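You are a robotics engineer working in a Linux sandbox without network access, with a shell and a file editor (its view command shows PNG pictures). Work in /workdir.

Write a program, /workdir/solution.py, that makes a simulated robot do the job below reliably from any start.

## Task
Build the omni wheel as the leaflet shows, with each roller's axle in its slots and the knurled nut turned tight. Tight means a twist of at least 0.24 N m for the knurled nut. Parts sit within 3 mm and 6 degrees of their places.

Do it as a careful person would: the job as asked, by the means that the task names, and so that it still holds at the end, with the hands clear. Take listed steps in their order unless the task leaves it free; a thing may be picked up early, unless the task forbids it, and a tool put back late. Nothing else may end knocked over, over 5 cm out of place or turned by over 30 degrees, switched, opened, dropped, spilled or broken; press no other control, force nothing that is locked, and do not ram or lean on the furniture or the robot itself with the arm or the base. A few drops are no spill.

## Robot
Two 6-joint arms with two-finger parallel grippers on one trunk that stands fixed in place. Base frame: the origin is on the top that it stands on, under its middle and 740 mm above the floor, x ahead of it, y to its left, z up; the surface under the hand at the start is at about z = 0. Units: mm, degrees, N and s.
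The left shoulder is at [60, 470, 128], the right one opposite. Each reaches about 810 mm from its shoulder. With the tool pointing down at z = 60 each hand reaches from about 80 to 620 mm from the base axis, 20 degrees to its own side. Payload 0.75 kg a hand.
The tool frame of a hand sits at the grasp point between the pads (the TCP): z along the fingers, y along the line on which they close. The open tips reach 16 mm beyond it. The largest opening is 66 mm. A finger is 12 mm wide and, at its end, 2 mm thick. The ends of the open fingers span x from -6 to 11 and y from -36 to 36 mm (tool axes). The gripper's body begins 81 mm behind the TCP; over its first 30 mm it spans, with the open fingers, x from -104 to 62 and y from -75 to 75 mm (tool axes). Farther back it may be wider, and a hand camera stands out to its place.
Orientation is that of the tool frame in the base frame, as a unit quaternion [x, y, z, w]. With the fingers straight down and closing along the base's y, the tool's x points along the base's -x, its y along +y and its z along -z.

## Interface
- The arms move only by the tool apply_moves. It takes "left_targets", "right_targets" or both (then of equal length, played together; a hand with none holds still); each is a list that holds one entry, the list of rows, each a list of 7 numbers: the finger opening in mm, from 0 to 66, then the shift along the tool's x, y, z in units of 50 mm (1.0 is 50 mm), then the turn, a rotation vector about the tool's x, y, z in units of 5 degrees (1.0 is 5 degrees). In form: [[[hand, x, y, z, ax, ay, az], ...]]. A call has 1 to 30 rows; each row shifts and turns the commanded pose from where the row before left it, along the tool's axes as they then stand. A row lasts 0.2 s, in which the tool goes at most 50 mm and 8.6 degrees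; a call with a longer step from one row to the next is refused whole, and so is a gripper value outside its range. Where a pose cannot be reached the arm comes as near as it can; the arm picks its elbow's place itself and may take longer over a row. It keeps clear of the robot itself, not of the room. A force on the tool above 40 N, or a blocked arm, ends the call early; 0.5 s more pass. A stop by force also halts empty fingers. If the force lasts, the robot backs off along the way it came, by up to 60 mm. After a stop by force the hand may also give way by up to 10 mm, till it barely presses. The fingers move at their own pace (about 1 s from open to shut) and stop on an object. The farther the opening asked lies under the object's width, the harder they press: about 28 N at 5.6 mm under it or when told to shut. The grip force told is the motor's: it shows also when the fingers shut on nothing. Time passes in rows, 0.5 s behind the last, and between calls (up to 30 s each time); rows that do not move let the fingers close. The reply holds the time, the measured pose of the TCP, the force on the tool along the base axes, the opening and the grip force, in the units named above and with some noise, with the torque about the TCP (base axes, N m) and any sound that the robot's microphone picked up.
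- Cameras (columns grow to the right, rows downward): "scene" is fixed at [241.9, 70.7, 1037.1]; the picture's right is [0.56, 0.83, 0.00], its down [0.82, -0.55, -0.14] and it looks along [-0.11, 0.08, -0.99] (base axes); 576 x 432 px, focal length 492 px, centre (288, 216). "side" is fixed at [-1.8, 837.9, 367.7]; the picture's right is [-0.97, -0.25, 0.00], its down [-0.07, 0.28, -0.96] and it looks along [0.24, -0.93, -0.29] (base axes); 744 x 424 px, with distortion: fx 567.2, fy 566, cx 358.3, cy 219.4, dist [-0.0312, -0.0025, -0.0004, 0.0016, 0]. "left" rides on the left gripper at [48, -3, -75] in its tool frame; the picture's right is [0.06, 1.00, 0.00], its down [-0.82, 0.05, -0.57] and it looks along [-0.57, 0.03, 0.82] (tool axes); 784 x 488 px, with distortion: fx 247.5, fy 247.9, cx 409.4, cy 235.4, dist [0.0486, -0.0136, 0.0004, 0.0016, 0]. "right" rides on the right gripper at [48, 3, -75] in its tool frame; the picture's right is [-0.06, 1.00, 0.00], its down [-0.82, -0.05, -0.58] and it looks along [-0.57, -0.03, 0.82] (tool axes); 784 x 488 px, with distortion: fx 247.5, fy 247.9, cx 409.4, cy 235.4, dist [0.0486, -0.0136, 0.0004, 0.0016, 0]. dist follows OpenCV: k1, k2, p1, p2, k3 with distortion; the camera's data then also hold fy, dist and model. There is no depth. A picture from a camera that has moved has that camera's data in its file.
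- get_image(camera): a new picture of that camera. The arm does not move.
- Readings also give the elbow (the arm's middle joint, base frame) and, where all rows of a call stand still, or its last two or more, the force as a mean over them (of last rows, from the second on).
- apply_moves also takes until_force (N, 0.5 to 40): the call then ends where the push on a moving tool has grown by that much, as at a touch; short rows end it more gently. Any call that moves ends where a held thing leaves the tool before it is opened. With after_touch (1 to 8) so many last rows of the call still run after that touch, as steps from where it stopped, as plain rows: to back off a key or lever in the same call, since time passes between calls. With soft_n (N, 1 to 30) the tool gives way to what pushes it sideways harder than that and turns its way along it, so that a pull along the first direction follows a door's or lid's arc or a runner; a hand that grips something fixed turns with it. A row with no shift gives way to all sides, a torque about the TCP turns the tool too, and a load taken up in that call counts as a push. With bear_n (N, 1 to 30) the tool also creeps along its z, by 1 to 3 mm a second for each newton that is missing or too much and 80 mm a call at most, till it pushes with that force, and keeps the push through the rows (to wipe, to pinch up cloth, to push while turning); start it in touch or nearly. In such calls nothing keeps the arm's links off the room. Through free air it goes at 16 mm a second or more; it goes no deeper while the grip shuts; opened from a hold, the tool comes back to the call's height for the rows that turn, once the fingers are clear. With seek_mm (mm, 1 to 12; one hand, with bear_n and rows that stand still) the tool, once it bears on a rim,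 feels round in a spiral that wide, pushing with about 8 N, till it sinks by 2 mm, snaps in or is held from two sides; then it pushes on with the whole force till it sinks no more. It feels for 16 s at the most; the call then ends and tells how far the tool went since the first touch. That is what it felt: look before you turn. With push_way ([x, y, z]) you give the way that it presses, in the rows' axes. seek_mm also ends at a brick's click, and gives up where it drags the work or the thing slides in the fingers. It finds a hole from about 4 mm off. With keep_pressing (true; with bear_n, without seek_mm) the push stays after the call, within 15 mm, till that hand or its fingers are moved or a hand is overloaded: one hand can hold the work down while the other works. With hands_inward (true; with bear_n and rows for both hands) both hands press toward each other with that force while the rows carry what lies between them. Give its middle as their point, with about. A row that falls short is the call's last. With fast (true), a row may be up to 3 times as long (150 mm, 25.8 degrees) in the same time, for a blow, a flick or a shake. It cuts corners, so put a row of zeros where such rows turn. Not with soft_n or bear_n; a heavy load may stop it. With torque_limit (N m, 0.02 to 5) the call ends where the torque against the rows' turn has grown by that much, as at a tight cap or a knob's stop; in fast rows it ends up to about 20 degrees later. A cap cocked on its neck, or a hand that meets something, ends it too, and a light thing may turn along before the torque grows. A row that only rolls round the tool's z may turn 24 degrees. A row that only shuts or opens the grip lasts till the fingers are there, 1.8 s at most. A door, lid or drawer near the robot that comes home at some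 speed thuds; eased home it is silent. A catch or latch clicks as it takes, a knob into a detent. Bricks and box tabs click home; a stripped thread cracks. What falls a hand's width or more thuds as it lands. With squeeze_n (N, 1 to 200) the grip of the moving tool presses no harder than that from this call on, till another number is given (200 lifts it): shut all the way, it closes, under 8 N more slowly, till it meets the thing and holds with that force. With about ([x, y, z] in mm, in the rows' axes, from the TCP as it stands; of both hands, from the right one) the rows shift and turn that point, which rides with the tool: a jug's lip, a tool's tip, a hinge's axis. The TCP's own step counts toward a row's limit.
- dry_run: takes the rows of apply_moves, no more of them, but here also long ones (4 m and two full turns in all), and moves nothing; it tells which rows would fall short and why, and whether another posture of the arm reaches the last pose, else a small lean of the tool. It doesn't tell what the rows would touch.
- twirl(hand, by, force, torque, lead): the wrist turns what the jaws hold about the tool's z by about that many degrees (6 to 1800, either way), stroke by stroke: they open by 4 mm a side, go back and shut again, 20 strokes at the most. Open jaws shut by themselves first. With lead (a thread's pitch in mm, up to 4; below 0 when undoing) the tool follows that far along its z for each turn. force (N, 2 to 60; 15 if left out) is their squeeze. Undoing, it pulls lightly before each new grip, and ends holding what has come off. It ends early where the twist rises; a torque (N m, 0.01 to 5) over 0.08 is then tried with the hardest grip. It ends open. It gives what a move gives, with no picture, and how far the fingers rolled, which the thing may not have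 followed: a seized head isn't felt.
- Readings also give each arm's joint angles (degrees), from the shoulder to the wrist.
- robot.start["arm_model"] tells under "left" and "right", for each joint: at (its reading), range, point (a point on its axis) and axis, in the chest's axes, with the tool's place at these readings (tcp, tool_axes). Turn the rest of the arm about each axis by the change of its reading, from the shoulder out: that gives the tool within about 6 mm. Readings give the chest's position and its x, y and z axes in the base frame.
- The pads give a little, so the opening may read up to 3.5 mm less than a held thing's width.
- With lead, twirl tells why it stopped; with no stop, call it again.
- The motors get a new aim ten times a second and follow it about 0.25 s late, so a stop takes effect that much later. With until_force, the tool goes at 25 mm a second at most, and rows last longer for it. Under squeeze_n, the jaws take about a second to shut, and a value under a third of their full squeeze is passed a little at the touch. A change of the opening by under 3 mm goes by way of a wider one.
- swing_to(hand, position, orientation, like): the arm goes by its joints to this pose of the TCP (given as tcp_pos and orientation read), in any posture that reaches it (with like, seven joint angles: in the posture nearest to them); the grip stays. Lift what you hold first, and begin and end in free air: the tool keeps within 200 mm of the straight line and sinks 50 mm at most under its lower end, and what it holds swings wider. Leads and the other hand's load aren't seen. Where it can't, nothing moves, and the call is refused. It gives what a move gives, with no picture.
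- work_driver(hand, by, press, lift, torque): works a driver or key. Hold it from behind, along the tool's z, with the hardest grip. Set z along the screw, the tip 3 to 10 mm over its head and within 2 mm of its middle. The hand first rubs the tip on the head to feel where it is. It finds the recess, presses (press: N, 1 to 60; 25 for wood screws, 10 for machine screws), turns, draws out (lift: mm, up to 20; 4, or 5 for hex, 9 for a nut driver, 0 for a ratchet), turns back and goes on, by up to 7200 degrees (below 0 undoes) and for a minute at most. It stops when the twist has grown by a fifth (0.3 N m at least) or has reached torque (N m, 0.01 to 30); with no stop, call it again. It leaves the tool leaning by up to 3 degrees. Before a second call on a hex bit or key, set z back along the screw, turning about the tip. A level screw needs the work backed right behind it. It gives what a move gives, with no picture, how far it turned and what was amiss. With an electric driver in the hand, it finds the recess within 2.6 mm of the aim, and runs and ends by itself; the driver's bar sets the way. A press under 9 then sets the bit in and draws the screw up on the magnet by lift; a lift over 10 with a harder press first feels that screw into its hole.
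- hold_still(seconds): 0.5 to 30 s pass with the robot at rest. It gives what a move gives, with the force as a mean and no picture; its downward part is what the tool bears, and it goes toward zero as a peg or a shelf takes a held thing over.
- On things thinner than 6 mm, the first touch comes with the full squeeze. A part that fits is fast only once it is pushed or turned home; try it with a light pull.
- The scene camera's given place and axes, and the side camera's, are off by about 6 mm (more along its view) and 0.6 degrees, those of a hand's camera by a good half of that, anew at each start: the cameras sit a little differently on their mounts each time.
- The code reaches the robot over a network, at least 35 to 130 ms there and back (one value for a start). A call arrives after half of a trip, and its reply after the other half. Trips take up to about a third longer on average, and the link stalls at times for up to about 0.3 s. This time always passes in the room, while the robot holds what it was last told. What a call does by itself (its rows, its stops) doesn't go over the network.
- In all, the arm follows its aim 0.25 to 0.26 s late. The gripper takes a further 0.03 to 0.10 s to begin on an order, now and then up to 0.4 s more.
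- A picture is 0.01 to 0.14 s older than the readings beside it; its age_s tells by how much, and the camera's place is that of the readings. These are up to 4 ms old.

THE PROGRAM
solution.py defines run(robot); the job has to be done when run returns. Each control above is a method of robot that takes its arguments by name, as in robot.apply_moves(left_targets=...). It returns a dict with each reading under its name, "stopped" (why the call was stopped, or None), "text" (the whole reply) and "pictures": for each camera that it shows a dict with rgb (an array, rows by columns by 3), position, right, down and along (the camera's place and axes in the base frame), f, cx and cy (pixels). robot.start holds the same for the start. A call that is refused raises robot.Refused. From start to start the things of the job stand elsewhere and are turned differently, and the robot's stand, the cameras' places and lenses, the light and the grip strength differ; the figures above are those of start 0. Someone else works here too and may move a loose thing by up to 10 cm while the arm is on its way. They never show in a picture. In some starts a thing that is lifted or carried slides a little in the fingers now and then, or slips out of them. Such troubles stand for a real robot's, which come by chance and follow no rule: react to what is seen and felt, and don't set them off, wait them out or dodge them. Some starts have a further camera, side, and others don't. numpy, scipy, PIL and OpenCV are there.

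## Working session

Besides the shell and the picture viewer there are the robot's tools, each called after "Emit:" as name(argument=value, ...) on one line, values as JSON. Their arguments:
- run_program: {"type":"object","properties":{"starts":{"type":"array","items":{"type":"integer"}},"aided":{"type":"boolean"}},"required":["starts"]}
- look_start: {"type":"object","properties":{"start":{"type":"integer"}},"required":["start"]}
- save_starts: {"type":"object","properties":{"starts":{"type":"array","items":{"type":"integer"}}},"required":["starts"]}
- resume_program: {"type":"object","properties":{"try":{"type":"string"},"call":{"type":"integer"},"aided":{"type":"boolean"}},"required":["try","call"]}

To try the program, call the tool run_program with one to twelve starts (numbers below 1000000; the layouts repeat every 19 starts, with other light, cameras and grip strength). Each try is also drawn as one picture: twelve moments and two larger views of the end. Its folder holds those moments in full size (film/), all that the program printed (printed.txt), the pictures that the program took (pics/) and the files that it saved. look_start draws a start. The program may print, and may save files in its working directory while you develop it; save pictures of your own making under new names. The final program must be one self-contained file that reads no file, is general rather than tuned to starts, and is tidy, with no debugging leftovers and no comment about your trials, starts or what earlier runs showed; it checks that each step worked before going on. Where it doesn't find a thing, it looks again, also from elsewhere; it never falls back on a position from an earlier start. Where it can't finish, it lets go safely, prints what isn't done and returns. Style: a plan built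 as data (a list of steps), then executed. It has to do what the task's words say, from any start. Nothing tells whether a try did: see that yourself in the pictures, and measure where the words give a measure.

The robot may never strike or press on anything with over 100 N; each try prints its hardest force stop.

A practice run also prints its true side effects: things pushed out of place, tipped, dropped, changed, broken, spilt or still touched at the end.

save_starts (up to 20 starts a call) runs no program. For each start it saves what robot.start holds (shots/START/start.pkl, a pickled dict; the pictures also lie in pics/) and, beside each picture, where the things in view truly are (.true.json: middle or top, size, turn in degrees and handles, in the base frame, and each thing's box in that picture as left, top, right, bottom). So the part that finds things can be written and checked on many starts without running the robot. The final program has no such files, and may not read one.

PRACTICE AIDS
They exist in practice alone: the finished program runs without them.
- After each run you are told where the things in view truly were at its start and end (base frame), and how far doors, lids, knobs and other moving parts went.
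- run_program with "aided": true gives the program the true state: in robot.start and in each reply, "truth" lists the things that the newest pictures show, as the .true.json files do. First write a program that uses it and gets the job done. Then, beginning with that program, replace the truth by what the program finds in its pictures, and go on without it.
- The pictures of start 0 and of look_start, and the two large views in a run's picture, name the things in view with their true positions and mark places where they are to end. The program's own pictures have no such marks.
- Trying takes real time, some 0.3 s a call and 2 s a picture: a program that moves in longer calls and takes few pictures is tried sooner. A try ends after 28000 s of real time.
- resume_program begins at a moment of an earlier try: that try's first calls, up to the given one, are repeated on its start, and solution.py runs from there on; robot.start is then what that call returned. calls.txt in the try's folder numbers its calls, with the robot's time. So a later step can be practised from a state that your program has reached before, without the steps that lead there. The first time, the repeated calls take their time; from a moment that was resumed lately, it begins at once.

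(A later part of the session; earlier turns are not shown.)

```bash
cd /workdir; cat src/a_geometry.py src/e_arm.py
```

```text
"""Builds the omni wheel of the leaflet: lower hub, six rollers, upper hub, knurled nut.

The arms' readings are some millimetres and degrees off, so every part is placed by sight:
shape models are fitted to the hand cameras' pictures, which gives each part's pose relative
to the fingers.  Lengths are in mm, angles in degrees, poses are 4 x 4 matrices.
"""
import itertools
import math
from collections import Counter, namedtuple
from contextlib import contextmanager, suppress

import cv2
import numpy as np
from scipy.optimize import least_squares
from scipy.spatial.transform import Rotation

# ---------------------------------------------------------------------------- poses

UP = np.array([0.0, 0.0, 1.0])
DOWN = np.diag([-1.0, 1.0, -1.0])


def rx(deg):
    c, s = math.cos(math.radians(deg)), math.sin(math.radians(deg))
    return np.array([[1, 0, 0], [0, c, -s], [0, s, c]])


def ry(deg):
    c, s = math.cos(math.radians(deg)), math.sin(math.radians(deg))
    return np.array([[c, 0, s], [0, 1, 0], [-s, 0, c]])


def rz(deg):
    c, s = math.cos(math.radians(deg)), math.sin(math.radians(deg))
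    return np.array([[c, -s, 0], [s, c, 0], [0, 0, 1]])


def pose(turn=None, place=(0, 0, 0)):
    T = np.eye(4)
    if turn is not None:
        T[:3, :3] = turn
    T[:3, 3] = place
    return T


def shift(x=0.0, y=0.0, z=0.0):
    return pose(None, (x, y, z))


def inv(T):
    return pose(T[:3, :3].T, -T[:3, :3].T @ T[:3, 3])


def carry(T, points):
    return np.asarray(points) @ T[:3, :3].T + T[:3, 3]


def from_six(v):
    """Pose from a shift and a rotation vector."""
    return pose(Rotation.from_rotvec(v[3:6], degrees=True).as_matrix(), v[:3])


def to_six(T):
    return np.r_[T[:3, 3], Rotation.from_matrix(T[:3, :3]).as_rotvec(degrees=True)]


def norm(v):
    return float(np.linalg.norm(v))


def wrap(deg, period=360.0):
    return (deg + period / 2) % period - period / 2


def heading(T):
    return math.degrees(math.atan2(T[1, 0], T[0, 0]))


def tilt(T):
    return math.degrees(math.acos(min(1.0, abs(T[2, 2]))))


def flat(T, z=0.0):
    """The pose laid level at height z."""
    return pose(rz(heading(T)), (T[0, 3], T[1, 3], z))


def at_height(eye, point, z):
    """Where the line of sight to a point passes this height."""
    return eye + (point - eye) * (z - eye[2]) / (point[2] - eye[2])


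def apart(A, B):
    """Distance between two poses as seen from above."""
    return norm(A[:2, 3] - B[:2, 3])


def turn_between(A, B):
    return norm(to_six(inv(A) @ B)[3:])


def ramp(values, low, high):
    return np.clip((values - low) / (high - low), 0, 1).astype(np.float32)


# ---------------------------------------------------------------------------- kinematics

SIGN = {"left": -1.0, "right": 1.0}
UPPER_ARM, ELBOW_CRANK = math.hypot(60, 300), math.degrees(math.atan2(60, 300))
FOREARM, HAND, FOOT = 300.0, 199.8, 112.0
JOINT_LOW = np.array([-165.0, -33.0, 40.0, -70.0, 14.0, -160.0])
JOINT_HIGH = np.array([165.0, 66.0, 171.0, 70.0, 120.0, 160.0])


def shoulder(side):
    return np.array([60.0, -470.0 * SIGN[side], 128.0])


def forward(side, q):
    """Tool pose for six joint angles."""
    s = SIGN[side]
    swing = rz(s * q[0])
    elbow = shoulder(side) + swing @ ry(q[1] + ELBOW_CRANK)[:, 2] * UPPER_ARM
    fore = swing @ ry(q[1] + q[2])
    turn = fore @ rz(s * q[3]) @ ry(q[4]) @ rz(s * q[5])
    return pose(turn, elbow + fore[:, 2] * FOREARM + turn[:, 2] * HAND)


def inverse(side, T):
    """Joint angles (elbow up) for a tool pose; beyond reach the arm comes out stretched."""
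    s = SIGN[side]
    w = T[:3, 3] - T[:3, 2] * HAND - shoulder(side)
    swing = math.degrees(math.atan2(w[1], w[0]))
    c = float(np.clip((w @ w - UPPER_ARM ** 2 - FOREARM ** 2) / (2 * UPPER_ARM * FOREARM), -1, 1))
    bend = math.acos(c)
    lean = math.atan2(math.hypot(w[0], w[1]), w[2]) - math.atan2(FOREARM * math.sin(bend), UPPER_ARM + FOREARM * c)
    lift, elbow = math.degrees(lean) - ELBOW_CRANK, math.degrees(bend) + ELBOW_CRANK
    M = (rz(swing) @ ry(lift + elbow)).T @ T[:3, :3]
    wrist = np.degrees([s * math.atan2(M[1, 2], M[0, 2]), math.acos(np.clip(M[2, 2], -1, 1)),
                        s * math.atan2(M[2, 1], -M[2, 0])])
    return np.r_[s * swing, lift, elbow, wrist]


def elbow_room(q):
    """How far the upper arm, which leans back when the hand is drawn in, stays within the robot's footprint."""
    swing, lift = np.radians(q[:2])
    return FOOT - (20 - 300 * math.sin(lift)) * math.sin(swing) - 48 * abs(math.cos(swing))


def leeway(side, T):
    """How far a pose lies within the joints' working range and the elbow's room."""
    q = inverse(side, T)
    return min((q - JOINT_LOW).min(), (JOINT_HIGH - q).min(), elbow_room(q))


def reaches(side, T, spare=0.0):
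    return leeway(side, T) > spare


def to_polar(side, T):
    """A pose as swing and radius about the shoulder, height, two leans and the hand's roll."""
    x, y = T[:2, 3] - shoulder(side)[:2]
    swing = math.degrees(math.atan2(y, x))
    turn = Rotation.from_matrix((rz(swing) @ DOWN).T @ T[:3, :3]).as_euler("XYZ", degrees=True)
    return np.r_[swing, math.hypot(x, y), T[2, 3], turn]


def from_polar(side, polar):
    swing, radius, z, a, b, roll = polar
    place = shoulder(side) * [1, 1, 0] + rz(swing) @ [radius, 0, z]
    return pose(rz(swing) @ DOWN @ rx(a) @ ry(b) @ rz(roll), place)


# ---------------------------------------------------------------------------- one arm

MOUNT = {"left": from_six([48.0, -3.1, -74.7, -28.1, -26.45, 83.6]),
         "right": from_six([48.0, 2.7, -74.0, -26.85, -28.53, 90.19])}
WIDE = 66.0
FINGERTIP = (8.0, 0.0, TIP)
# Per joint: the lead of the command at which it rests, the play of its friction, its give in degrees per N m.
LEAD_MIDDLE = np.array([0.0, -1.5, 0.0, 0.0, -0.1, 0.0])
LEAD_PLAY = np.array([0.18, 1.15, 0.3, 0.2, 0.25, 0.2])
GIVE = np.array([0.0, 0.36, 0.22, 0.0, 1.3, 0.0])
RESTING = np.array([0.03, 0.06, 0.05, 0.07, 0.07, 0.15])


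class Setback(Exception):
    """A step did not go as meant."""


class Arm:
    """One arm with its hand camera.

    Poses given to it are true ones: the errors of the joints' readings (`offsets`) and of the
    camera's mount are learnt from pictures.  Friction holds each joint until its command leads
    it by some angle, so long moves add these angles and fine ones are corrected as they go.
    """

    def __init__(self, robot, side):
        self.robot, self.side = robot, side
        self.mount, self.mount_share = MOUNT[side], 0.0
        self.offsets, self.swung = np.zeros(6), 0
        self.partner = self.load = self.held = None
        self.restart(robot.start)
        self.lost = True
        self.grip = min(self.opening, WIDE)

    def read(self, reply):
        """Takes the readings; the TCP's reading refines the coarser ones of the joints."""
        self.reply = reply
        self.told = pose(Rotation.from_quat(reply[self.side + "_orientation"]).as_matrix(),
                         reply[self.side + "_tcp_pos"])
        q = np.delete(np.array(reply[self.side + "_joint angles"], float), 2)
        self.q = q + np.linalg.pinv(self.slopes(q)) @ (self.told[:3, 3] - forward(self.side, q)[:3, 3])
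        self.opening = reply[self.side + "_opening"]
        self.push = reply[self.side + "_ft_force"][2]
        self.twist = -reply[self.side + "_ft_torque"][2] * self.told[2, 2]

    def slopes(self, q):
        """How far the TCP goes for a degree of each joint."""
        place = forward(self.side, q)[:3, 3]
        return np.stack([forward(self.side, q + 0.01 * e)[:3, 3] - place for e in np.eye(6)], 1) * 100

    def restart(self, reply):
        """After a stop the robot takes the measured pose as the commanded one."""
        self.read(reply)
        self.command, self.aim, self.lost = self.told, self.q, False

    def resume(self):
        """Commands the pose the arm is in, so that the rows start from a known one again."""
        T, q = self.told, self.q
        try:
            self.read(self.robot.swing_to(hand=self.side, position=T[:3, 3].tolist(),
                                          orientation=Rotation.from_matrix(T[:3, :3]).as_quat().tolist(),
                                          like=list(self.reply[self.side + "_joint angles"])))
        except self.robot.Refused:
            pass
        self.command, self.aim, self.lost = T, q, False

    @property
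    def pose(self):
        return forward(self.side, self.q + self.offsets)

    @property
    def roll(self):
        return to_polar(self.side, self.pose)[5]

    def in_step(self):
        """Whether the arm has followed its command."""
        return not self.lost and (np.abs(self.aim - self.q - LEAD_MIDDLE) - LEAD_PLAY).max() < 1.5

    def grips(self, width):
        return width - 5.5 < self.opening < width + 2.5

    def joints(self, T):
        return inverse(self.side, T) - self.offsets

    def leaning(self, place, lean):
        """Joint angles that put the shut fingers' end at a place, with the hand leaning in the arm's own plane."""
        def angles(x):
            return np.array([x[0], x[1], x[2], 0, 180 - lean - x[1] - x[2], 0])

        return angles(least_squares(lambda x: carry(forward(self.side, angles(x) + self.offsets), FINGERTIP) - place,
                                    (55, 10, 115)).x)

    def look(self):
        data = self.robot.get_image(camera=self.side)["pictures"][self.side]
        picture = Picture(data, self.pose @ self.mount)
        picture.hide(fingers(self.opening), self.pose)
        return picture

    def rows(self, aims):
        """Rows that lead the commanded pose through these joint angles."""
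        rows = []
        for aim in aims:
            start = self.command
            whole = to_six(inv(start) @ forward(self.side, aim))
            parts = max(1, math.ceil(norm(whole[:3]) / 48), math.ceil(norm(whole[3:]) / 8.4))
            for k in range(1, parts + 1):
                T = start @ from_six(whole * k / parts)
                step = to_six(inv(self.command) @ T)
                rows.append([float(self.grip)] + (step[:3] / 50).tolist() + (step[3:] / 5).tolist())
                self.command = T
            self.aim = np.array(aim)
        return rows

    def still(self, count=1):
        return [[float(self.grip)] + [0.0] * 6 for _ in range(count)]

    def play(self, rows, **limits):
        """Sends rows and tells whether they ended at a torque limit; any other stop is a setback."""
        for i in range(0, len(rows), 30):
            self.read(self.robot.apply_moves(**{self.side + "_targets": [rows[i:i + 30]]}, **limits))
            self.lost |= "out of reach" in self.reply["text"]
            if self.reply["stopped"]:
                for arm in (self, self.partner):
                    arm.restart(self.reply)
                if limits and "torque" in self.reply["stopped"]:
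                    return True
                raise Setback(self.reply["stopped"])
        return False

    def set_grip(self, opening, width=None):
        """Moves the fingers, which may start late; tells whether they got there, or onto a thing of this width."""
        self.grip = min(opening, WIDE)
        for rows in (1, 3):
            self.play(self.still(rows))
            if self.grips(width or self.grip):
                return True
        return False

    def let_go(self, wider):
        self.set_grip(self.opening + wider)
        self.load = self.held = None

    def follow(self, path, rest=0):
        """Moves through joint angles, one to a row, leading each joint by its friction."""
        path = np.vstack([self.q, path])
        lead, aims = self.aim - self.q, []
        for i in range(1, len(path)):
            ahead = path[min(i + 2, len(path) - 1)] - path[i - 1]
            resting = np.clip(lead, LEAD_MIDDLE - LEAD_PLAY, LEAD_MIDDLE + LEAD_PLAY)
            wanted = np.where(np.abs(ahead) > RESTING, LEAD_MIDDLE + np.sign(ahead) * LEAD_PLAY, resting)
            if i == 1 and np.abs(wanted - lead).max() > 0.5:
                aims += [path[0] + lead + (wanted - lead) * part for part in (0.6, 0.9)]
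            lead = wanted
            aims.append(path[i] + lead)
        self.play(self.rows(aims) + self.still(rest))

    def line(self, target, step):
        """Joint angles along the straight way to a pose."""
        start = self.pose
        whole = to_six(inv(start) @ target)
        count = max(1, math.ceil(norm(whole[:3]) / step), math.ceil(norm(whole[3:]) / min(step, 8.0)))
        return np.array([self.joints(start @ from_six(whole * k / count)) for k in range(1, count + 1)])

    def glide(self, target, step, rest=0):
        """A straight move."""
        self.follow(self.line(target, step), rest)

    def sweep(self, q):
        """A move by the joints."""
        self.follow(np.linspace(self.q, q, max(9, math.ceil(np.abs(q - self.q).max() / 5)))[1:])

    def creep(self, path):
        """A short move through joint angles that leaves the joints' leads as they are."""
        self.play(self.rows(path + self.aim - self.q))

    def miss(self, target):
        """Where the TCP is in the target's frame."""
        return (inv(target) @ self.pose)[:3, 3]

    def steer(self, above, height, share, step):
        """Joint angles, one to a row, that lead down to the pose above(height) and by this share sideways to it.

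        Sideways they go by the swing and the wrist alone, so shoulder and elbow never turn back across their friction.
        """
        target = above(height)
        way = (target - above(height + 1))[:3, 3]
        across = np.eye(3) - np.outer(way, way)
        error = (target - self.pose)[:3, 3]
        q = self.joints(shift(*way * max(error @ way, 0)) @ self.pose)
        slopes = across @ self.slopes(q + self.offsets)[:, [0, 4]]
        q[[0, 4]] += share * np.linalg.lstsq(slopes, across @ error, rcond=None)[0]
        roll = to_six(inv(forward(self.side, q + self.offsets)) @ target)[5]
        q[5] += SIGN[self.side] * share * roll * (abs(roll) > 0.3)
        return np.linspace(self.q, q, math.ceil(norm(error) / step) + 1)[1:]

    def lower(self, above, height):
        """The coarse start of a descent, which also takes up the joints' friction."""
        path = self.steer(above, height, 1.0, 7)
        self.swung = np.sign(path[-1, 0] - self.q[0])
        self.follow(path)

    def nudge(self, above, height):
        """A fine step of a descent; returns how far the hand has stayed behind."""
        path = self.steer(above, height, 0.5, 2)
        swing = path[-1, 0] - self.q[0]
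        if abs(swing) > 0.04 and np.sign(swing) != self.swung:
            self.swung = np.sign(swing)
            path[:, 0] += 1.2 * self.swung * LEAD_PLAY[0]
        self.creep(path)
        return (self.pose - above(height))[:3, 3] @ (above(height + 1) - above(height))[:3, 3]

    def descend(self, above, heights, gate=None, within=1.7):
        """Nudges down through the poses above(height) and tells whether the hand got to the last.

        It stops where something is in its way, and at the gate's height if it is not within so much of its line.
        """
        lag = 0.0
        for height in (*heights, heights[-1], heights[-1]):
            behind = self.nudge(above, height)
            lag = max(lag + behind - 1, 0)
            if height == heights[-1] and behind < 1.2:
                break
            if lag > 14 or behind > 2 and self.push > 14 or height == gate and norm(self.miss(above(height))[:2]) > within:
                return False
        return behind < 2

    def back_off(self, slowly, then):
        """Draws the hand back along its fingers, first slowly."""
        start = self.pose
        self.glide(start @ shift(z=-slowly), 4)
        if not self.load:
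            self.grip = WIDE
        self.glide(start @ shift(z=-slowly - then), 15, rest=1)

    def press(self, force):
        """Pushes down with so many newtons through the joints' give; with none, the arm just bears itself."""
        give = -force * GIVE * np.degrees(self.slopes(self.q)[2]) / 1000
        aim = self.q + LEAD_MIDDLE + give + np.clip(5 * give, -LEAD_PLAY, LEAD_PLAY)
        self.play(self.rows(np.linspace(self.aim, aim, 4)[1:]))

    def turn(self, by, step=24.0, rest=0, **limits):
        """Rolls the hand about its fingers, clockwise as seen from behind."""
        count = max(1, math.ceil(abs(by) / step))
        self.command = self.command @ pose(rz(by))
        self.aim = self.aim + [0, 0, 0, 0, 0, SIGN[self.side] * by]
        return self.play([[float(self.grip), 0, 0, 0, 0, 0, by / count / 5]] * count + self.still(rest), **limits)

    def calibrate_mount(self):
        """Finds how the camera sits from the open fingers' ends; the picture that agrees best with them counts."""
        picture, tool, shape = self.look(), self.pose, fingers(self.opening)
        picture.hidden[:] = 0
        picture.hide(Shape("black", shape.others), tool, 12)
        others = [tool @ pose(None, self.mount[:3, :3] @ (x, y, z)) for z in np.arange(-12, 12.1, 3)
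                  for x in np.arange(-9, 9.1, 1) for y in np.arange(-9, 9.1, 1)]
        guess = best_guess(picture, shape, tool, others)
        fit = fit_shape(picture, shape, guess, (4, 4, 5, 0.3, 0.3, 0.3), (6, 4, 3, 2), tool)
        if fit.good(90, self.mount_share):
            self.mount, self.mount_share = inv(fit.pose) @ picture.camera, fit.share


def calibrate_joints(arms, views):
    """Finds the joints' offsets from views (arm, readings, pose in the tool's frame) of one hub lying still.

    Returns the hub's pose; raises a setback where the views do not agree.
    """
    arm, q, seen = views[0]
    first = flat(forward(arm.side, q + arm.offsets) @ seen)

    def split(x):
        return dict(zip(arms, x[:12].reshape(2, 6))), first @ from_six([x[12], x[13], 0, 0, 0, x[14]])

    def misses(x):
        offsets, hub = split(x)
        rows = np.array([to_six(inv(hub) @ like(forward(arm.side, q + offsets[arm]) @ seen, hub))
                         for arm, q, seen in views])
        return np.r_[(rows / (0.3, 0.3, 0.25, 0.6, 0.6, 0.15)).ravel(), x[:12] / np.tile((1, 0.7, 0.8, 3, 2, 3.5), 2)]

    solved = least_squares(misses, np.r_[arms[0].offsets, arms[1].offsets, 0, 0, 0])
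    if np.abs(solved.fun).max() > 6:
        raise Setback("the views of the lower hub do not agree")
    offsets, hub = split(solved.x)
    for arm in arms:
        arm.offsets = offsets[arm]
    return hub


def like(hub, other):
    """A hub's pose, turned by whole sixths to lie nearest the other."""
    return max((hub @ pose(rz(60 * k)) for k in range(6)), key=lambda T: T[:3, 0] @ other[:3, 0])
```

```bash
cd /workdir; cat src/b_vision.py src/c_search.py
```

```text
# ---------------------------------------------------------------------------- pictures

def sample(image, uv):
    uv = np.asarray(uv, np.float32)
    return cv2.remap(image, uv[..., 0], uv[..., 1], cv2.INTER_LINEAR, borderMode=cv2.BORDER_REPLICATE)


def disc(size):
    return cv2.getStructuringElement(cv2.MORPH_ELLIPSE, (size, size))


class Picture:
    """A picture with its lens, its camera's pose and a map for each colour of the job."""

    def __init__(self, data, camera=None):
        self.image = data["rgb"].astype(np.float32)
        self.size = np.array(self.image.shape[1::-1])
        self.focal = np.array([data["f"], data.get("fy", data["f"])])
        self.centre = np.array([data["cx"], data["cy"]])
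        self.lens = np.array(data.get("dist", np.zeros(5)), float)
        if camera is None:
            axes = np.array([data["right"], data["down"], data["along"]]).T
            camera = pose(Rotation.from_matrix(axes).as_matrix(), data["position"])
        self.camera = camera
        self.hidden = np.zeros(self.image.shape[:2], np.uint8)
        smooth = cv2.GaussianBlur(self.image, (0, 0), 0.7)
        pixels = smooth[::4, ::4].reshape(-1, 3)
        level = pixels.mean(1)
        grey = (level > 0.55 * np.percentile(level, 90)) & (np.ptp(pixels, axis=1) < 0.3 * level)
        balanced = smooth / np.median(pixels[grey] if grey.any() else pixels + 1, 0)
        red, green, blue = np.log(balanced + 0.05).transpose(2, 0, 1)
        light = balanced.max(2).astype(np.float32)
        colour = ramp(np.abs(blue - red), 0.2, 0.5)
        warm, yellow = ramp(red - blue, 0.25, 0.75), ramp((green - blue) / np.maximum(red - blue, 0.1), 0.62, 0.7)
        dark = ramp(light, 0.68, 0.48)
        self.maps = {"blue": ramp(blue - red, 0.08, 0.38), "orange": warm * (1 - yellow), "yellow": warm * yellow,
                     "black": dark * (1 - colour), "light": light,
                     "cream": ramp((red + green) / 2 - blue, 0.03, 0.09) * (1 - warm) * (1 - dark)}
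        self.blackness = (-2.0 * np.log(light + 0.05) - colour).astype(np.float32)

    def pixel(self, points):
        """Pixels of points given in the camera's frame."""
        depth = np.maximum(points[..., 2], 1.0)
        x, y = points[..., 0] / depth, points[..., 1] / depth
        r2 = x * x + y * y
        k1, k2, p1, p2, k3 = self.lens
        r = np.minimum(r2, 4.0)
        gain = 1 + r * (k1 + r * (k2 + r * k3))
        return np.stack([x * gain + 2 * p1 * x * y + p2 * (r2 + 2 * x * x),
                         y * gain + 2 * p2 * x * y + p1 * (r2 + 2 * y * y)], -1) * self.focal + self.centre

    def project(self, points):
        """Pixels of points in the room, and whether each lies in the picture."""
        local = carry(inv(self.camera), points)
        uv = self.pixel(local)
        return uv, (uv >= 0).all(-1) & (uv <= self.size - 1).all(-1) & (local[..., 2] > 5)

    def at(self, points, *names):
        """Whether a grid of points in the room is in free view, and these maps' values there."""
        uv, seen = self.project(points)
        seen &= sample(self.hidden, uv) == 0
        return [seen] + [sample(self.maps[name], uv) * seen for name in names]

    def hide(self, shape, T, margin=1):
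        """Leaves out of all fits what the shape covers at the pose T."""
        self.hidden |= cv2.dilate(shape.mask(self, inv(self.camera) @ T), np.ones((2 * margin + 1,) * 2, np.uint8))


# ---------------------------------------------------------------------------- shapes

class Loft:
    """A solid spanned by rings of equally many corners, each running counter-clockwise."""

    def __init__(self, rings):
        self.corners = V = np.asarray(rings, float)
        W = np.roll(V, -1, 1)
        self.normals = np.cross(W[1:] - V[:-1], V[1:] - W[:-1])
        self.middles = (V[1:] + V[:-1] + W[1:] + W[:-1]) / 4
        self.caps = [-np.cross(V[0], W[0]).sum(0), np.cross(V[-1], W[-1]).sum(0)]

    def moved(self, T):
        return Loft(carry(T, self.corners))

    def facing(self, eye):
        return np.einsum("ijk,ijk->ij", self.normals, eye - self.middles) > 0

    def rim(self, eye):
        """Both ends of the edges that part faces turned to the eye from faces turned away."""
        V, front = self.corners, self.facing(eye)
        count = V.shape[1]
        caps = [np.full(count, normal @ (eye - V[i, 0]) > 0) for normal, i in zip(self.caps, (0, -1))]
        bands = np.vstack([caps[0], front, caps[1]])
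        i, j = np.nonzero(bands[1:] != bands[:-1])
        k, m = np.nonzero(front != np.roll(front, 1, 1))
        a, b = np.vstack([V[i, j], V[k + 1, m]]), np.vstack([V[i, (j + 1) % count], V[k, m]])
        keep = np.r_[bands[1:][i, j], front[k, m]][:, None]
        return np.where(keep, a, b), np.where(keep, b, a)

    def paint(self, picture, T, mask):
        local = carry(T, self.corners)
        if local[..., 2].min() < 3:
            return
        uv = np.round(np.clip(picture.pixel(local), -3000, 3000) * 16).astype(np.int32)
        nxt = np.roll(uv, -1, 1)
        for quad in np.stack([uv[:-1], nxt[:-1], nxt[1:], uv[1:]], 2)[self.facing(inv(T)[:3, 3])]:
            cv2.fillConvexPoly(mask, quad, 1, cv2.LINE_8, 4)
        for cap in (uv[0], uv[-1]):
            cv2.fillPoly(mask, [cap], 1, cv2.LINE_8, 4)


def ring(xy, z):
    return np.c_[xy, np.full(len(xy), z)]


def prism(xy, low, high):
    return Loft([ring(xy, low), ring(xy, high)])


def circle(radius, count=36, start=0.0):
    angles = np.radians(start + np.arange(count) * 360.0 / count)
    return radius * np.c_[np.cos(angles), np.sin(angles)]


def oblong(x, y):
    return np.array([[-x, -y], [x, -y], [x, y], [-x, y]], float)


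def star(half_gap):
    """Outline of a hub from one side of the gap that opens along +x."""
    half = np.array(half_gap, float)
    start = math.asin(half[-1, 1] / HUB_RADIUS)
    angles = np.linspace(start, math.pi / 3 - start, 6)
    sector = np.vstack([half[::-1] * [1, -1], half, HUB_RADIUS * np.c_[np.cos(angles), np.sin(angles)]])
    return np.vstack([sector @ rz(60 * k)[:2, :2].T for k in range(6)])


class Shape:
    """The solids whose outline is fitted, further ones that only hide it, and its colour."""

    def __init__(self, colour, solids, others=()):
        self.colour, self.solids, self.others = colour, list(solids), list(others)
        self.middle = self.solids[0].corners.mean((0, 1))

    def lowest(self, T):
        return carry(T, self.solids[0].corners)[..., 2].min()

    def mask(self, picture, T):
        """Pixels covered by the shape at the pose T in the camera's frame."""
        mask = np.zeros(picture.size[::-1], np.uint8)
        for solid in self.solids + self.others:
            solid.paint(picture, T, mask)
        return mask


HUB_RADIUS, BOSS_RADIUS, NUT_RADIUS, NUT_HEIGHT, ROLLER_RADIUS, SLOT_RADIUS = 61.0, 22.0, 17.0, 15.0, 11.5, 52.0
# Heights in the built wheel: the axles, the undersides of the upper hub and of the nut, the bolt's end.
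AXLE_HEIGHT, UPPER_SEAT, NUT_SEAT, BOLT_TOP = 12.0, 16.0, 36.0, 46.0
GAP = [(25.0, 8.52), (38.5, 15.83)]
SLOT = [(49.6, 15.83), (49.6, 22.7), (54.4, 22.7), (54.4, 15.83)]
ALONG_X = pose(np.array([[0.0, 0, 1], [1, 0, 0], [0, 1, 0]]))

LOWER_HUB = Shape("blue", [prism(star(GAP), 0, 10), prism(star(GAP + SLOT), 10, 14.6)],
                  [prism(circle(14, 6, 30), 14, 23), prism(circle(6.3, 16), 23, BOLT_TOP)])
UPPER_HUB = Shape("orange", [prism(star(GAP), 0, 8.0), prism(circle(BOSS_RADIUS, 48), 8.0, 18.8)])
NUT = Shape("yellow", [Loft([ring(circle(NUT_RADIUS - bevel, 48), z)
                             for bevel, z in ((1, 0), (0, 1), (0, NUT_HEIGHT - 1), (1, NUT_HEIGHT))])])
ROLLER = Shape("black", [Loft([ring(circle(ROLLER_RADIUS - 1.8 * t * t, 40), 15 * t)
                               for t in np.linspace(-1, 1, 7)]).moved(ALONG_X)],
               [prism(circle(2.4, 12), -22, 22).moved(ALONG_X)])
PLATE, PLATE_TOP = oblong(64, 66), 5.0
HOLDER = Shape("cream", [prism(PLATE, 0, PLATE_TOP)], [prism(oblong(52, 54), PLATE_TOP, 21)])
SHEET = pose(np.array([[0.0, 0, -1], [-1, 0, 0], [0, 1, 0]]) @ rx(-28))
LEAFLET = Shape("cream", [prism(oblong(27, 26) + [u, v], -2, 0).moved(SHEET)
                          for u in np.linspace(-187, 187, 8) for v in np.linspace(22, 276, 6)])
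TIP = 16.0


def slot(k):
    """Where the k-th roller belongs, in the lower hub's frame."""
    return pose(rz(60 * k)) @ pose(rz(90), (SLOT_RADIUS, 0, AXLE_HEIGHT))


def with_rollers(shape, slots, z=0.0):
    """The shape, whose underside lies z above the lower hub's, as hidden by the rollers in these slots."""
    body = Loft([ring(circle(radius, 12), x) for x, radius in ((-16, 10.6), (0, 12.5), (16, 10.6))])
    seats = [shift(z=-z) @ slot(k) @ ALONG_X for k in slots]
    return Shape(shape.colour, shape.solids, shape.others + [body.moved(T) for T in seats])


WHEEL = with_rollers(UPPER_HUB, range(6), UPPER_SEAT)


def fingers(opening):
    """The fingers in the tool's frame; only their ends have a true outline."""
    tip = TIP, [(-1.93, 0), (8, 0), (8, 1.67), (-1.93, 1.67)]
    middle = -20, [(-14.7, 3.46), (12, 3.46), (15.22, 17.24), (-6.7, 17.24)]
    root = -52, [(-28, 4), (17, 4), (22, 34), (-28, 34)]
    carriage = [(-36, 14), (21.5, 14), (21.5, 44), (-36, 44)]

    def lofts(*sections):
        return [Loft([ring((np.array(xy) + [0, opening / 2])[::side] * [1, side], z) for z, xy in sections])
                for side in (1, -1)]

    return Shape("black", lofts(middle, tip), lofts(root, middle) + lofts((-68, carriage), (-36, carriage)))


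# ---------------------------------------------------------------------------- fitting shapes to pictures

def outline(picture, T, shape, spacing=2.5):
    """Points of the shape's visible outline, with their pixels and outward directions."""
    a, b = (np.vstack(part) for part in zip(*(solid.rim(inv(T)[:3, 3]) for solid in shape.solids)))
    length = np.linalg.norm(picture.pixel(carry(T, a)) - picture.pixel(carry(T, b)), axis=1)
    ends = np.cumsum(np.minimum(length, 150.0))
    marks = np.arange(spacing / 2, ends[-1], spacing)
    edge = np.searchsorted(ends, marks)
    points = b[edge] + (a - b)[edge] * ((ends[edge] - marks) / np.minimum(length[edge], 150.0))[:, None]
    uv = picture.pixel(carry(T, points))
    along = picture.pixel(carry(T, points + 0.01 * (b - a)[edge])) - uv
    out = along[:, ::-1] * [-1, 1] / (np.linalg.norm(along, axis=1, keepdims=True) + 1e-12)

    def covered(mask, distance):
        at = np.clip(np.round(uv + distance * out).astype(int), 0, picture.size - 1)
        return mask[at[:, 1], at[:, 0]] > 0

    own = shape.mask(picture, T)
    keep = (uv > 4).all(1) & (uv < picture.size - 5).all(1) & ~covered(own, 1.8) & ~covered(own, 3.5)
    keep &= ~(covered(picture.hidden, -2.5) | covered(picture.hidden, 0) | covered(picture.hidden, 2.5))
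    return points[keep], uv[keep], out[keep]


def find_edges(picture, colour, uv, out, reach):
    """How far along each direction the colour ends, and whether it was seen to end."""
    steps = np.arange(-reach - 3, reach + 3.01, 0.5)
    grid = uv[:, None] + steps[None, :, None] * out[:, None]
    across = (out[:, ::-1] * [-1, 1])[:, None]
    rgb = sum(sample(picture.image, grid + k * across) for k in (-1, 0, 1)) / 3
    slope = np.pad(np.linalg.norm(rgb[:, 2:] - rgb[:, :-2], axis=2), ((0, 0), (1, 1)))
    inside = sample(picture.maps[colour], grid)
    level = sample(picture.blackness, grid) if colour == "black" else inside
    drop = np.pad(np.minimum(level[:, :-8] - level[:, 8:], 1) * (inside[:, :-8] > 0.45), ((0, 0), (4, 4)))
    peak = (slope >= np.roll(slope, 1, 1)) & (slope > np.roll(slope, -1, 1)) & (drop > 0.4)
    score = peak * drop * np.sqrt(np.minimum(slope, 25)) * np.exp(-0.5 * (steps / (0.8 * reach)) ** 2)
    rows, best = np.arange(len(uv)), score.argmax(1).clip(1, len(steps) - 2)
    before, top, after = (slope[rows, best + k] for k in (-1, 0, 1))
    return steps[best] + 0.25 * (before - after) / np.minimum(before - 2 * top + after, -1e-6), score[rows, best] > 0


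class Fit:
    """A shape's pose in the room, how many outline points agree and what share they are."""

    def __init__(self, T, count=0, share=0.0):
        self.pose, self.count, self.share = T, count, share

    def good(self, count, share):
        return self.count >= count and self.share >= share


def fit_shape(picture, shape, guess, doubt, reaches=(10, 7, 4, 3, 2), prior=None):
    """Moves the shape from the guess till its outline lies on the picture's edges.

    doubt: how far the shape may lie from the prior (else the guess), along and about its own axes.
    """
    T = inv(picture.camera) @ guess
    anchor = inv(inv(picture.camera) @ (guess if prior is None else prior))
    stiffness = 1 / np.asarray(doubt, float) ** 2
    for reach in reaches:
        points, uv, out = outline(picture, T, shape)
        total = len(points)
        if total < 8:
            return Fit(guess)
        offset, seen = find_edges(picture, shape.colour, uv, out, reach)
        if seen.sum() < 8:
            return Fit(guess)
        points, edges, out = points[seen], (uv + out * offset[:, None])[seen], out[seen]
        noise = max(reach / 5, 0.4)
        for _ in range(4):
            uv = picture.pixel(carry(T, points))
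            miss = ((edges - uv) * out).sum(1)
            J = np.stack([((picture.pixel(carry(T @ probe, points)) - uv) * out).sum(1) for probe in PROBES], 1) * 100
            weight = 1 / (noise * (1 + (miss / (1.5 * noise)) ** 2)) ** 2
            H = J.T @ (J * weight[:, None]) + np.diag(stiffness)
            T = T @ from_six(np.linalg.solve(H, J.T @ (weight * miss) - stiffness * to_six(anchor @ T)))
    count = int((np.abs(miss) < 0.9).sum())
    return Fit(picture.camera @ T, count, count / total)


PROBES = [from_six(0.01 * axis) for axis in np.eye(6)]


def fit_near(picture, shape, guess, doubt, slack):
    """Fits an outline that lies within slack of the guess; from afar, height and tilt are taken as guessed."""
    distance = norm(picture.camera[:3, 3] - guess[:3, 3])
    if distance > 450:
        doubt = np.array(doubt) * [1, 1, 0, 0, 0, 1] + 0.01
    reach = float(np.clip(slack * picture.focal[0] / distance, 3, 14))
    return fit_shape(picture, shape, guess, doubt, np.round(np.geomspace(reach, 2, 2 + int(reach ** 0.5))))


def best_guess(picture, shape, guess, others):
    """Of the poses `others`, all near the guess, the one whose outline best parts the colour from the rest."""
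    points, _, out = outline(picture, inv(picture.camera) @ guess, shape, 4.0)
    if not len(points):
        return guess
    uv = picture.project(np.stack([carry(T, points) for T in others]))[0]
    colour = picture.maps[shape.colour]
    return others[int((sample(colour, uv - 2.5 * out) - sample(colour, uv + 2.5 * out)).sum(1).argmax())]


# ---------------------------------------------------------------------------- finding things

CELL = 2.0
TABLE_MIDDLE, TABLE_REACH = (260.0, 0.0), 460.0
# The leaflet's figures: place on the sheet, half width, half height, colour.
FIGURES = [(-136, 198, 54, 46, "blue"), (138, 207, 42, 36, "orange"), (-136, 42, 58, 30, "orange"),
           (0, 73, 60, 50, "orange"), (138, 66, 52, 52, "orange")]
NUT_TILTS = [(0, 0)] + [(turn, 50) for turn in range(0, 360, 60)] + [(turn, 90) for turn in range(0, 180, 45)]


def floor_grid(middle, reach, z, cell=CELL):
    span = np.arange(-int(reach / cell), int(reach / cell) + 1) * cell
    x, y = np.meshgrid(middle[0] + span, middle[1] + span)
    return np.stack([x, y, np.full_like(x, z)], -1)


def filled(corners, half, cell=CELL):
    """A polygon as a square mask with its origin in the middle."""
    mask = np.zeros((2 * half + 1,) * 2, np.uint8)
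    return cv2.fillPoly(mask, [np.round((corners / cell + half) * 16).astype(np.int32)], 1, cv2.LINE_8, 4)


def match_outline(picture, colour, corners, z, yaws, middle, reach):
    """Level pose and score (1 at best) of the outline that fits the colour best within reach of middle."""
    half = int(np.linalg.norm(corners, axis=1).max() / CELL) + 5
    floor = floor_grid(middle, reach + half * CELL, z)
    seen, top, black = picture.at(floor, colour, "black")
    rest = (1 - top) * (1 - 0.7 * black) * seen
    best = (None, -np.inf)
    for yaw in yaws:
        turned = (corners @ rz(yaw)[:2, :2].T).astype(np.float32)
        inner = filled(turned, half)
        outer = cv2.dilate(filled(cv2.convexHull(turned), half), disc(9)) > cv2.dilate(inner, disc(3))
        score = (cv2.matchTemplate(top - 0.5 * rest, inner.astype(np.float32), cv2.TM_CCORR)
                 - cv2.matchTemplate(top, outer.astype(np.float32), cv2.TM_CCORR)) / inner.sum()
        _, value, _, (i, j) = cv2.minMaxLoc(score)
        if value > best[1]:
            best = (pose(rz(yaw), floor[j + half, i + half] * [1, 1, 0]), value)
    return best


def find_hub(picture, shape, middle, reach, z=0.0):
    """Fit of a hub whose underside lies about z above the table."""
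    top = z + shape.solids[0].corners[-1, 0, 2]
    guess, score = match_outline(picture, shape.colour, star(GAP), top, range(0, 60, 4), middle, reach)
    if score < 0.2:
        return None
    fit = fit_near(picture, shape, shift(z=z) @ guess, (15, 15, 15, 6, 6, 6), 9)
    return fit if fit.good(30, 0.5) else None


def find_holder(picture, middle, reach):
    """Fit of the roller holder, with its x along the rails."""
    guess, score = match_outline(picture, "cream", oblong(65, 65), PLATE_TOP, range(0, 90, 5), middle, reach)
    if score < 0.3:
        return None
    seen, light = picture.at(carry(guess, floor_grid((0, 0), 48, 12, 1.0)), "light")
    across, along = (np.abs(np.diff(cv2.medianBlur(light, 3), axis=axis))[~np.diff(seen, axis=axis)].sum()
                     for axis in (0, 1))
    fit = fit_near(picture, HOLDER, guess @ pose(rz(0 if across > along else 90)), (6, 6, 3, 0.5, 0.5, 4), 7)
    return fit if fit.good(30, 0.45) else None


def lumps(mask, floor, least):
    """Middles of the mask's lumps that are at least so wide, widest first."""
    depth = cv2.GaussianBlur(cv2.distanceTransform(mask.astype(np.uint8), cv2.DIST_L2, 5), (0, 0), 1.5) * CELL
    places = []
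    while depth.max() > least / 2 and len(places) < 40:
        j, i = np.unravel_index(depth.argmax(), depth.shape)
        places.append(floor[j, i])
        cv2.circle(depth, (int(i), int(j)), int(20 / CELL), 0, -1)
    return places


def wide_patches(mask, width):
    """The parts of a mask that span more than this width."""
    _, labels, stats, _ = cv2.connectedComponentsWithStats(mask.astype(np.uint8))
    return (stats[:, 2:4].max(1) * CELL > width)[labels] & mask


def find_rollers(picture, middle, reach):
    """Fits of the rollers within reach of middle, best first."""
    floor = floor_grid(middle, reach + 30, 13.0)
    seen, light, black = picture.at(floor, "light", "black")
    light[~seen] = np.median(light[seen]) if seen.any() else 1.0
    dark = (light < 0.6 * cv2.morphologyEx(light, cv2.MORPH_CLOSE, disc(27))) & (black > 0.3)
    dark = cv2.morphologyEx(dark.astype(np.uint8), cv2.MORPH_OPEN, disc(7)) > 0
    fits = [max((fit_near(picture, ROLLER, pose(rz(yaw), place), (8, 8, 4, 0.01, 4, 25), 5) for yaw in range(0, 180, 45)),
                key=lambda fit: fit.count) for place in lumps(dark & ~wide_patches(dark, 150), floor, 12)]
    kept = []
    for fit in sorted(fits, key=lambda fit: -fit.share):
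        if fit.good(6, 0.5) and all(apart(fit.pose, other.pose) > 15 for other in kept):
            kept.append(fit)
    return kept


def light_round(picture, T):
    """What share of the ground round a roller at the pose T is seen to be light."""
    grid = floor_grid((0, 0), 30, 0)
    x, y = np.abs(grid[..., :2]).transpose(2, 0, 1)
    return (picture.at(carry(T, grid), "light")[1] > 0.65)[((x > 22) | (y > 18)) & (y <= 26)].mean()


def nut_at(middle, turn, lean):
    return pose(rz(turn) @ rx(lean), middle) @ shift(z=-NUT_HEIGHT / 2)


def find_nut(picture, middle, reach):
    """Fit of the nut: level on the table, or else higher up and tilted, as it may come to lie after a fall."""
    floor = floor_grid(middle, reach + 60, NUT_HEIGHT / 2)
    yellow = picture.at(floor, "yellow")[1] > 0.4
    yellow = cv2.morphologyEx((yellow & ~wide_patches(yellow, 95)).astype(np.uint8), cv2.MORPH_CLOSE, disc(9))
    places, eye = lumps(yellow, floor, 13)[:4], picture.camera[:3, 3]
    best = max((fit_near(picture, NUT, nut_at(place, 0, 0), (10, 10, 8, 2, 2, 0.01), 6) for place in places),
               key=lambda fit: fit.share * fit.good(8, 0), default=Fit(None))
    least = max(best.share + 0.1, 0.6)
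    for place, z, (turn, lean) in itertools.product(places if least < 0.95 else (), (15, 34, 52), NUT_TILTS):
        fit = fit_near(picture, NUT, nut_at(at_height(eye, place, z), turn, lean), (10, 10, 10, 25, 25, 0.01), 7)
        if fit.good(10, least):
            x, y, _ = fit.pose[:3, 2] * np.sign(fit.pose[2, 2])
            turn = math.degrees(math.atan2(x, -y))
            best = Fit(nut_at(carry(fit.pose, UP * NUT_HEIGHT / 2), turn, tilt(fit.pose)), fit.count, fit.share)
            least = fit.share
    return best if best.good(8, 0.45) else None


def find_bin(picture):
    """Points along the edge of the table's area that the yellow bin may stand on."""
    reach = TABLE_REACH + 200
    floor = floor_grid(TABLE_MIDDLE, reach, 0.0)
    foot = picture.at(floor, "yellow")[1] > 0.4
    foot = cv2.morphologyEx(wide_patches(foot, 75).astype(np.uint8), cv2.MORPH_CLOSE, disc(25))
    seen, yellow, black = picture.at(floor_grid(TABLE_MIDDLE, reach, 60.0), "yellow", "black")
    area = cv2.morphologyEx(foot & (~seen | (yellow + black > 0.4)), cv2.MORPH_OPEN, disc(7))
    edges = cv2.findContours(area, cv2.RETR_EXTERNAL, cv2.CHAIN_APPROX_NONE)[0]
    return [floor[j, i, :2] for edge in edges for i, j in edge[::9, 0]]


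def find_leaflet(picture):
    """Pose of the middle of the leaflet's foot, from the colours of its figures."""
    marks = []
    for u, v, wide, high, colour in FIGURES:
        marks += [(u + x * wide, v + y * high, colour) for radius in (0.35, 0.85) for x, y in circle(radius, 9)]
        marks += [(u + x * (wide + 10), v + y * (high + 10), "paper") for x, y in circle(1, 12)]
    points = carry(SHEET, [(u, v, 0) for u, v, _ in marks])
    inked = {name: cv2.GaussianBlur(picture.maps[name], (0, 0), 2.0) for name in ("blue", "orange")}
    inked["paper"] = -(inked["blue"] + inked["orange"])
    names = np.array([name for _, _, name in marks])

    def best_around(x, y, yaw, spans, steps):
        best = (-np.inf,)
        places = floor_grid((x, y), spans[0], 0.0, steps[0]).reshape(-1, 1, 3)
        for turn in yaw + np.arange(-spans[1], spans[1] + 0.1, steps[1]):
            uv, seen = picture.project(places + points @ rz(turn).T)
            score = sum((sample(ink, uv[:, names == name]) * seen[:, names == name]).sum(1) for name, ink in inked.items())
            best = max(best, (score.max(), *places[score.argmax(), 0, :2], turn))
        return best

    score, x, y, yaw = best_around(*best_around(450, 0, 0, (250, 24), (10, 6))[1:], (12, 6), (2, 1.5))
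    return pose(rz(yaw), (x, y, 0)) if score > 22 else None
```

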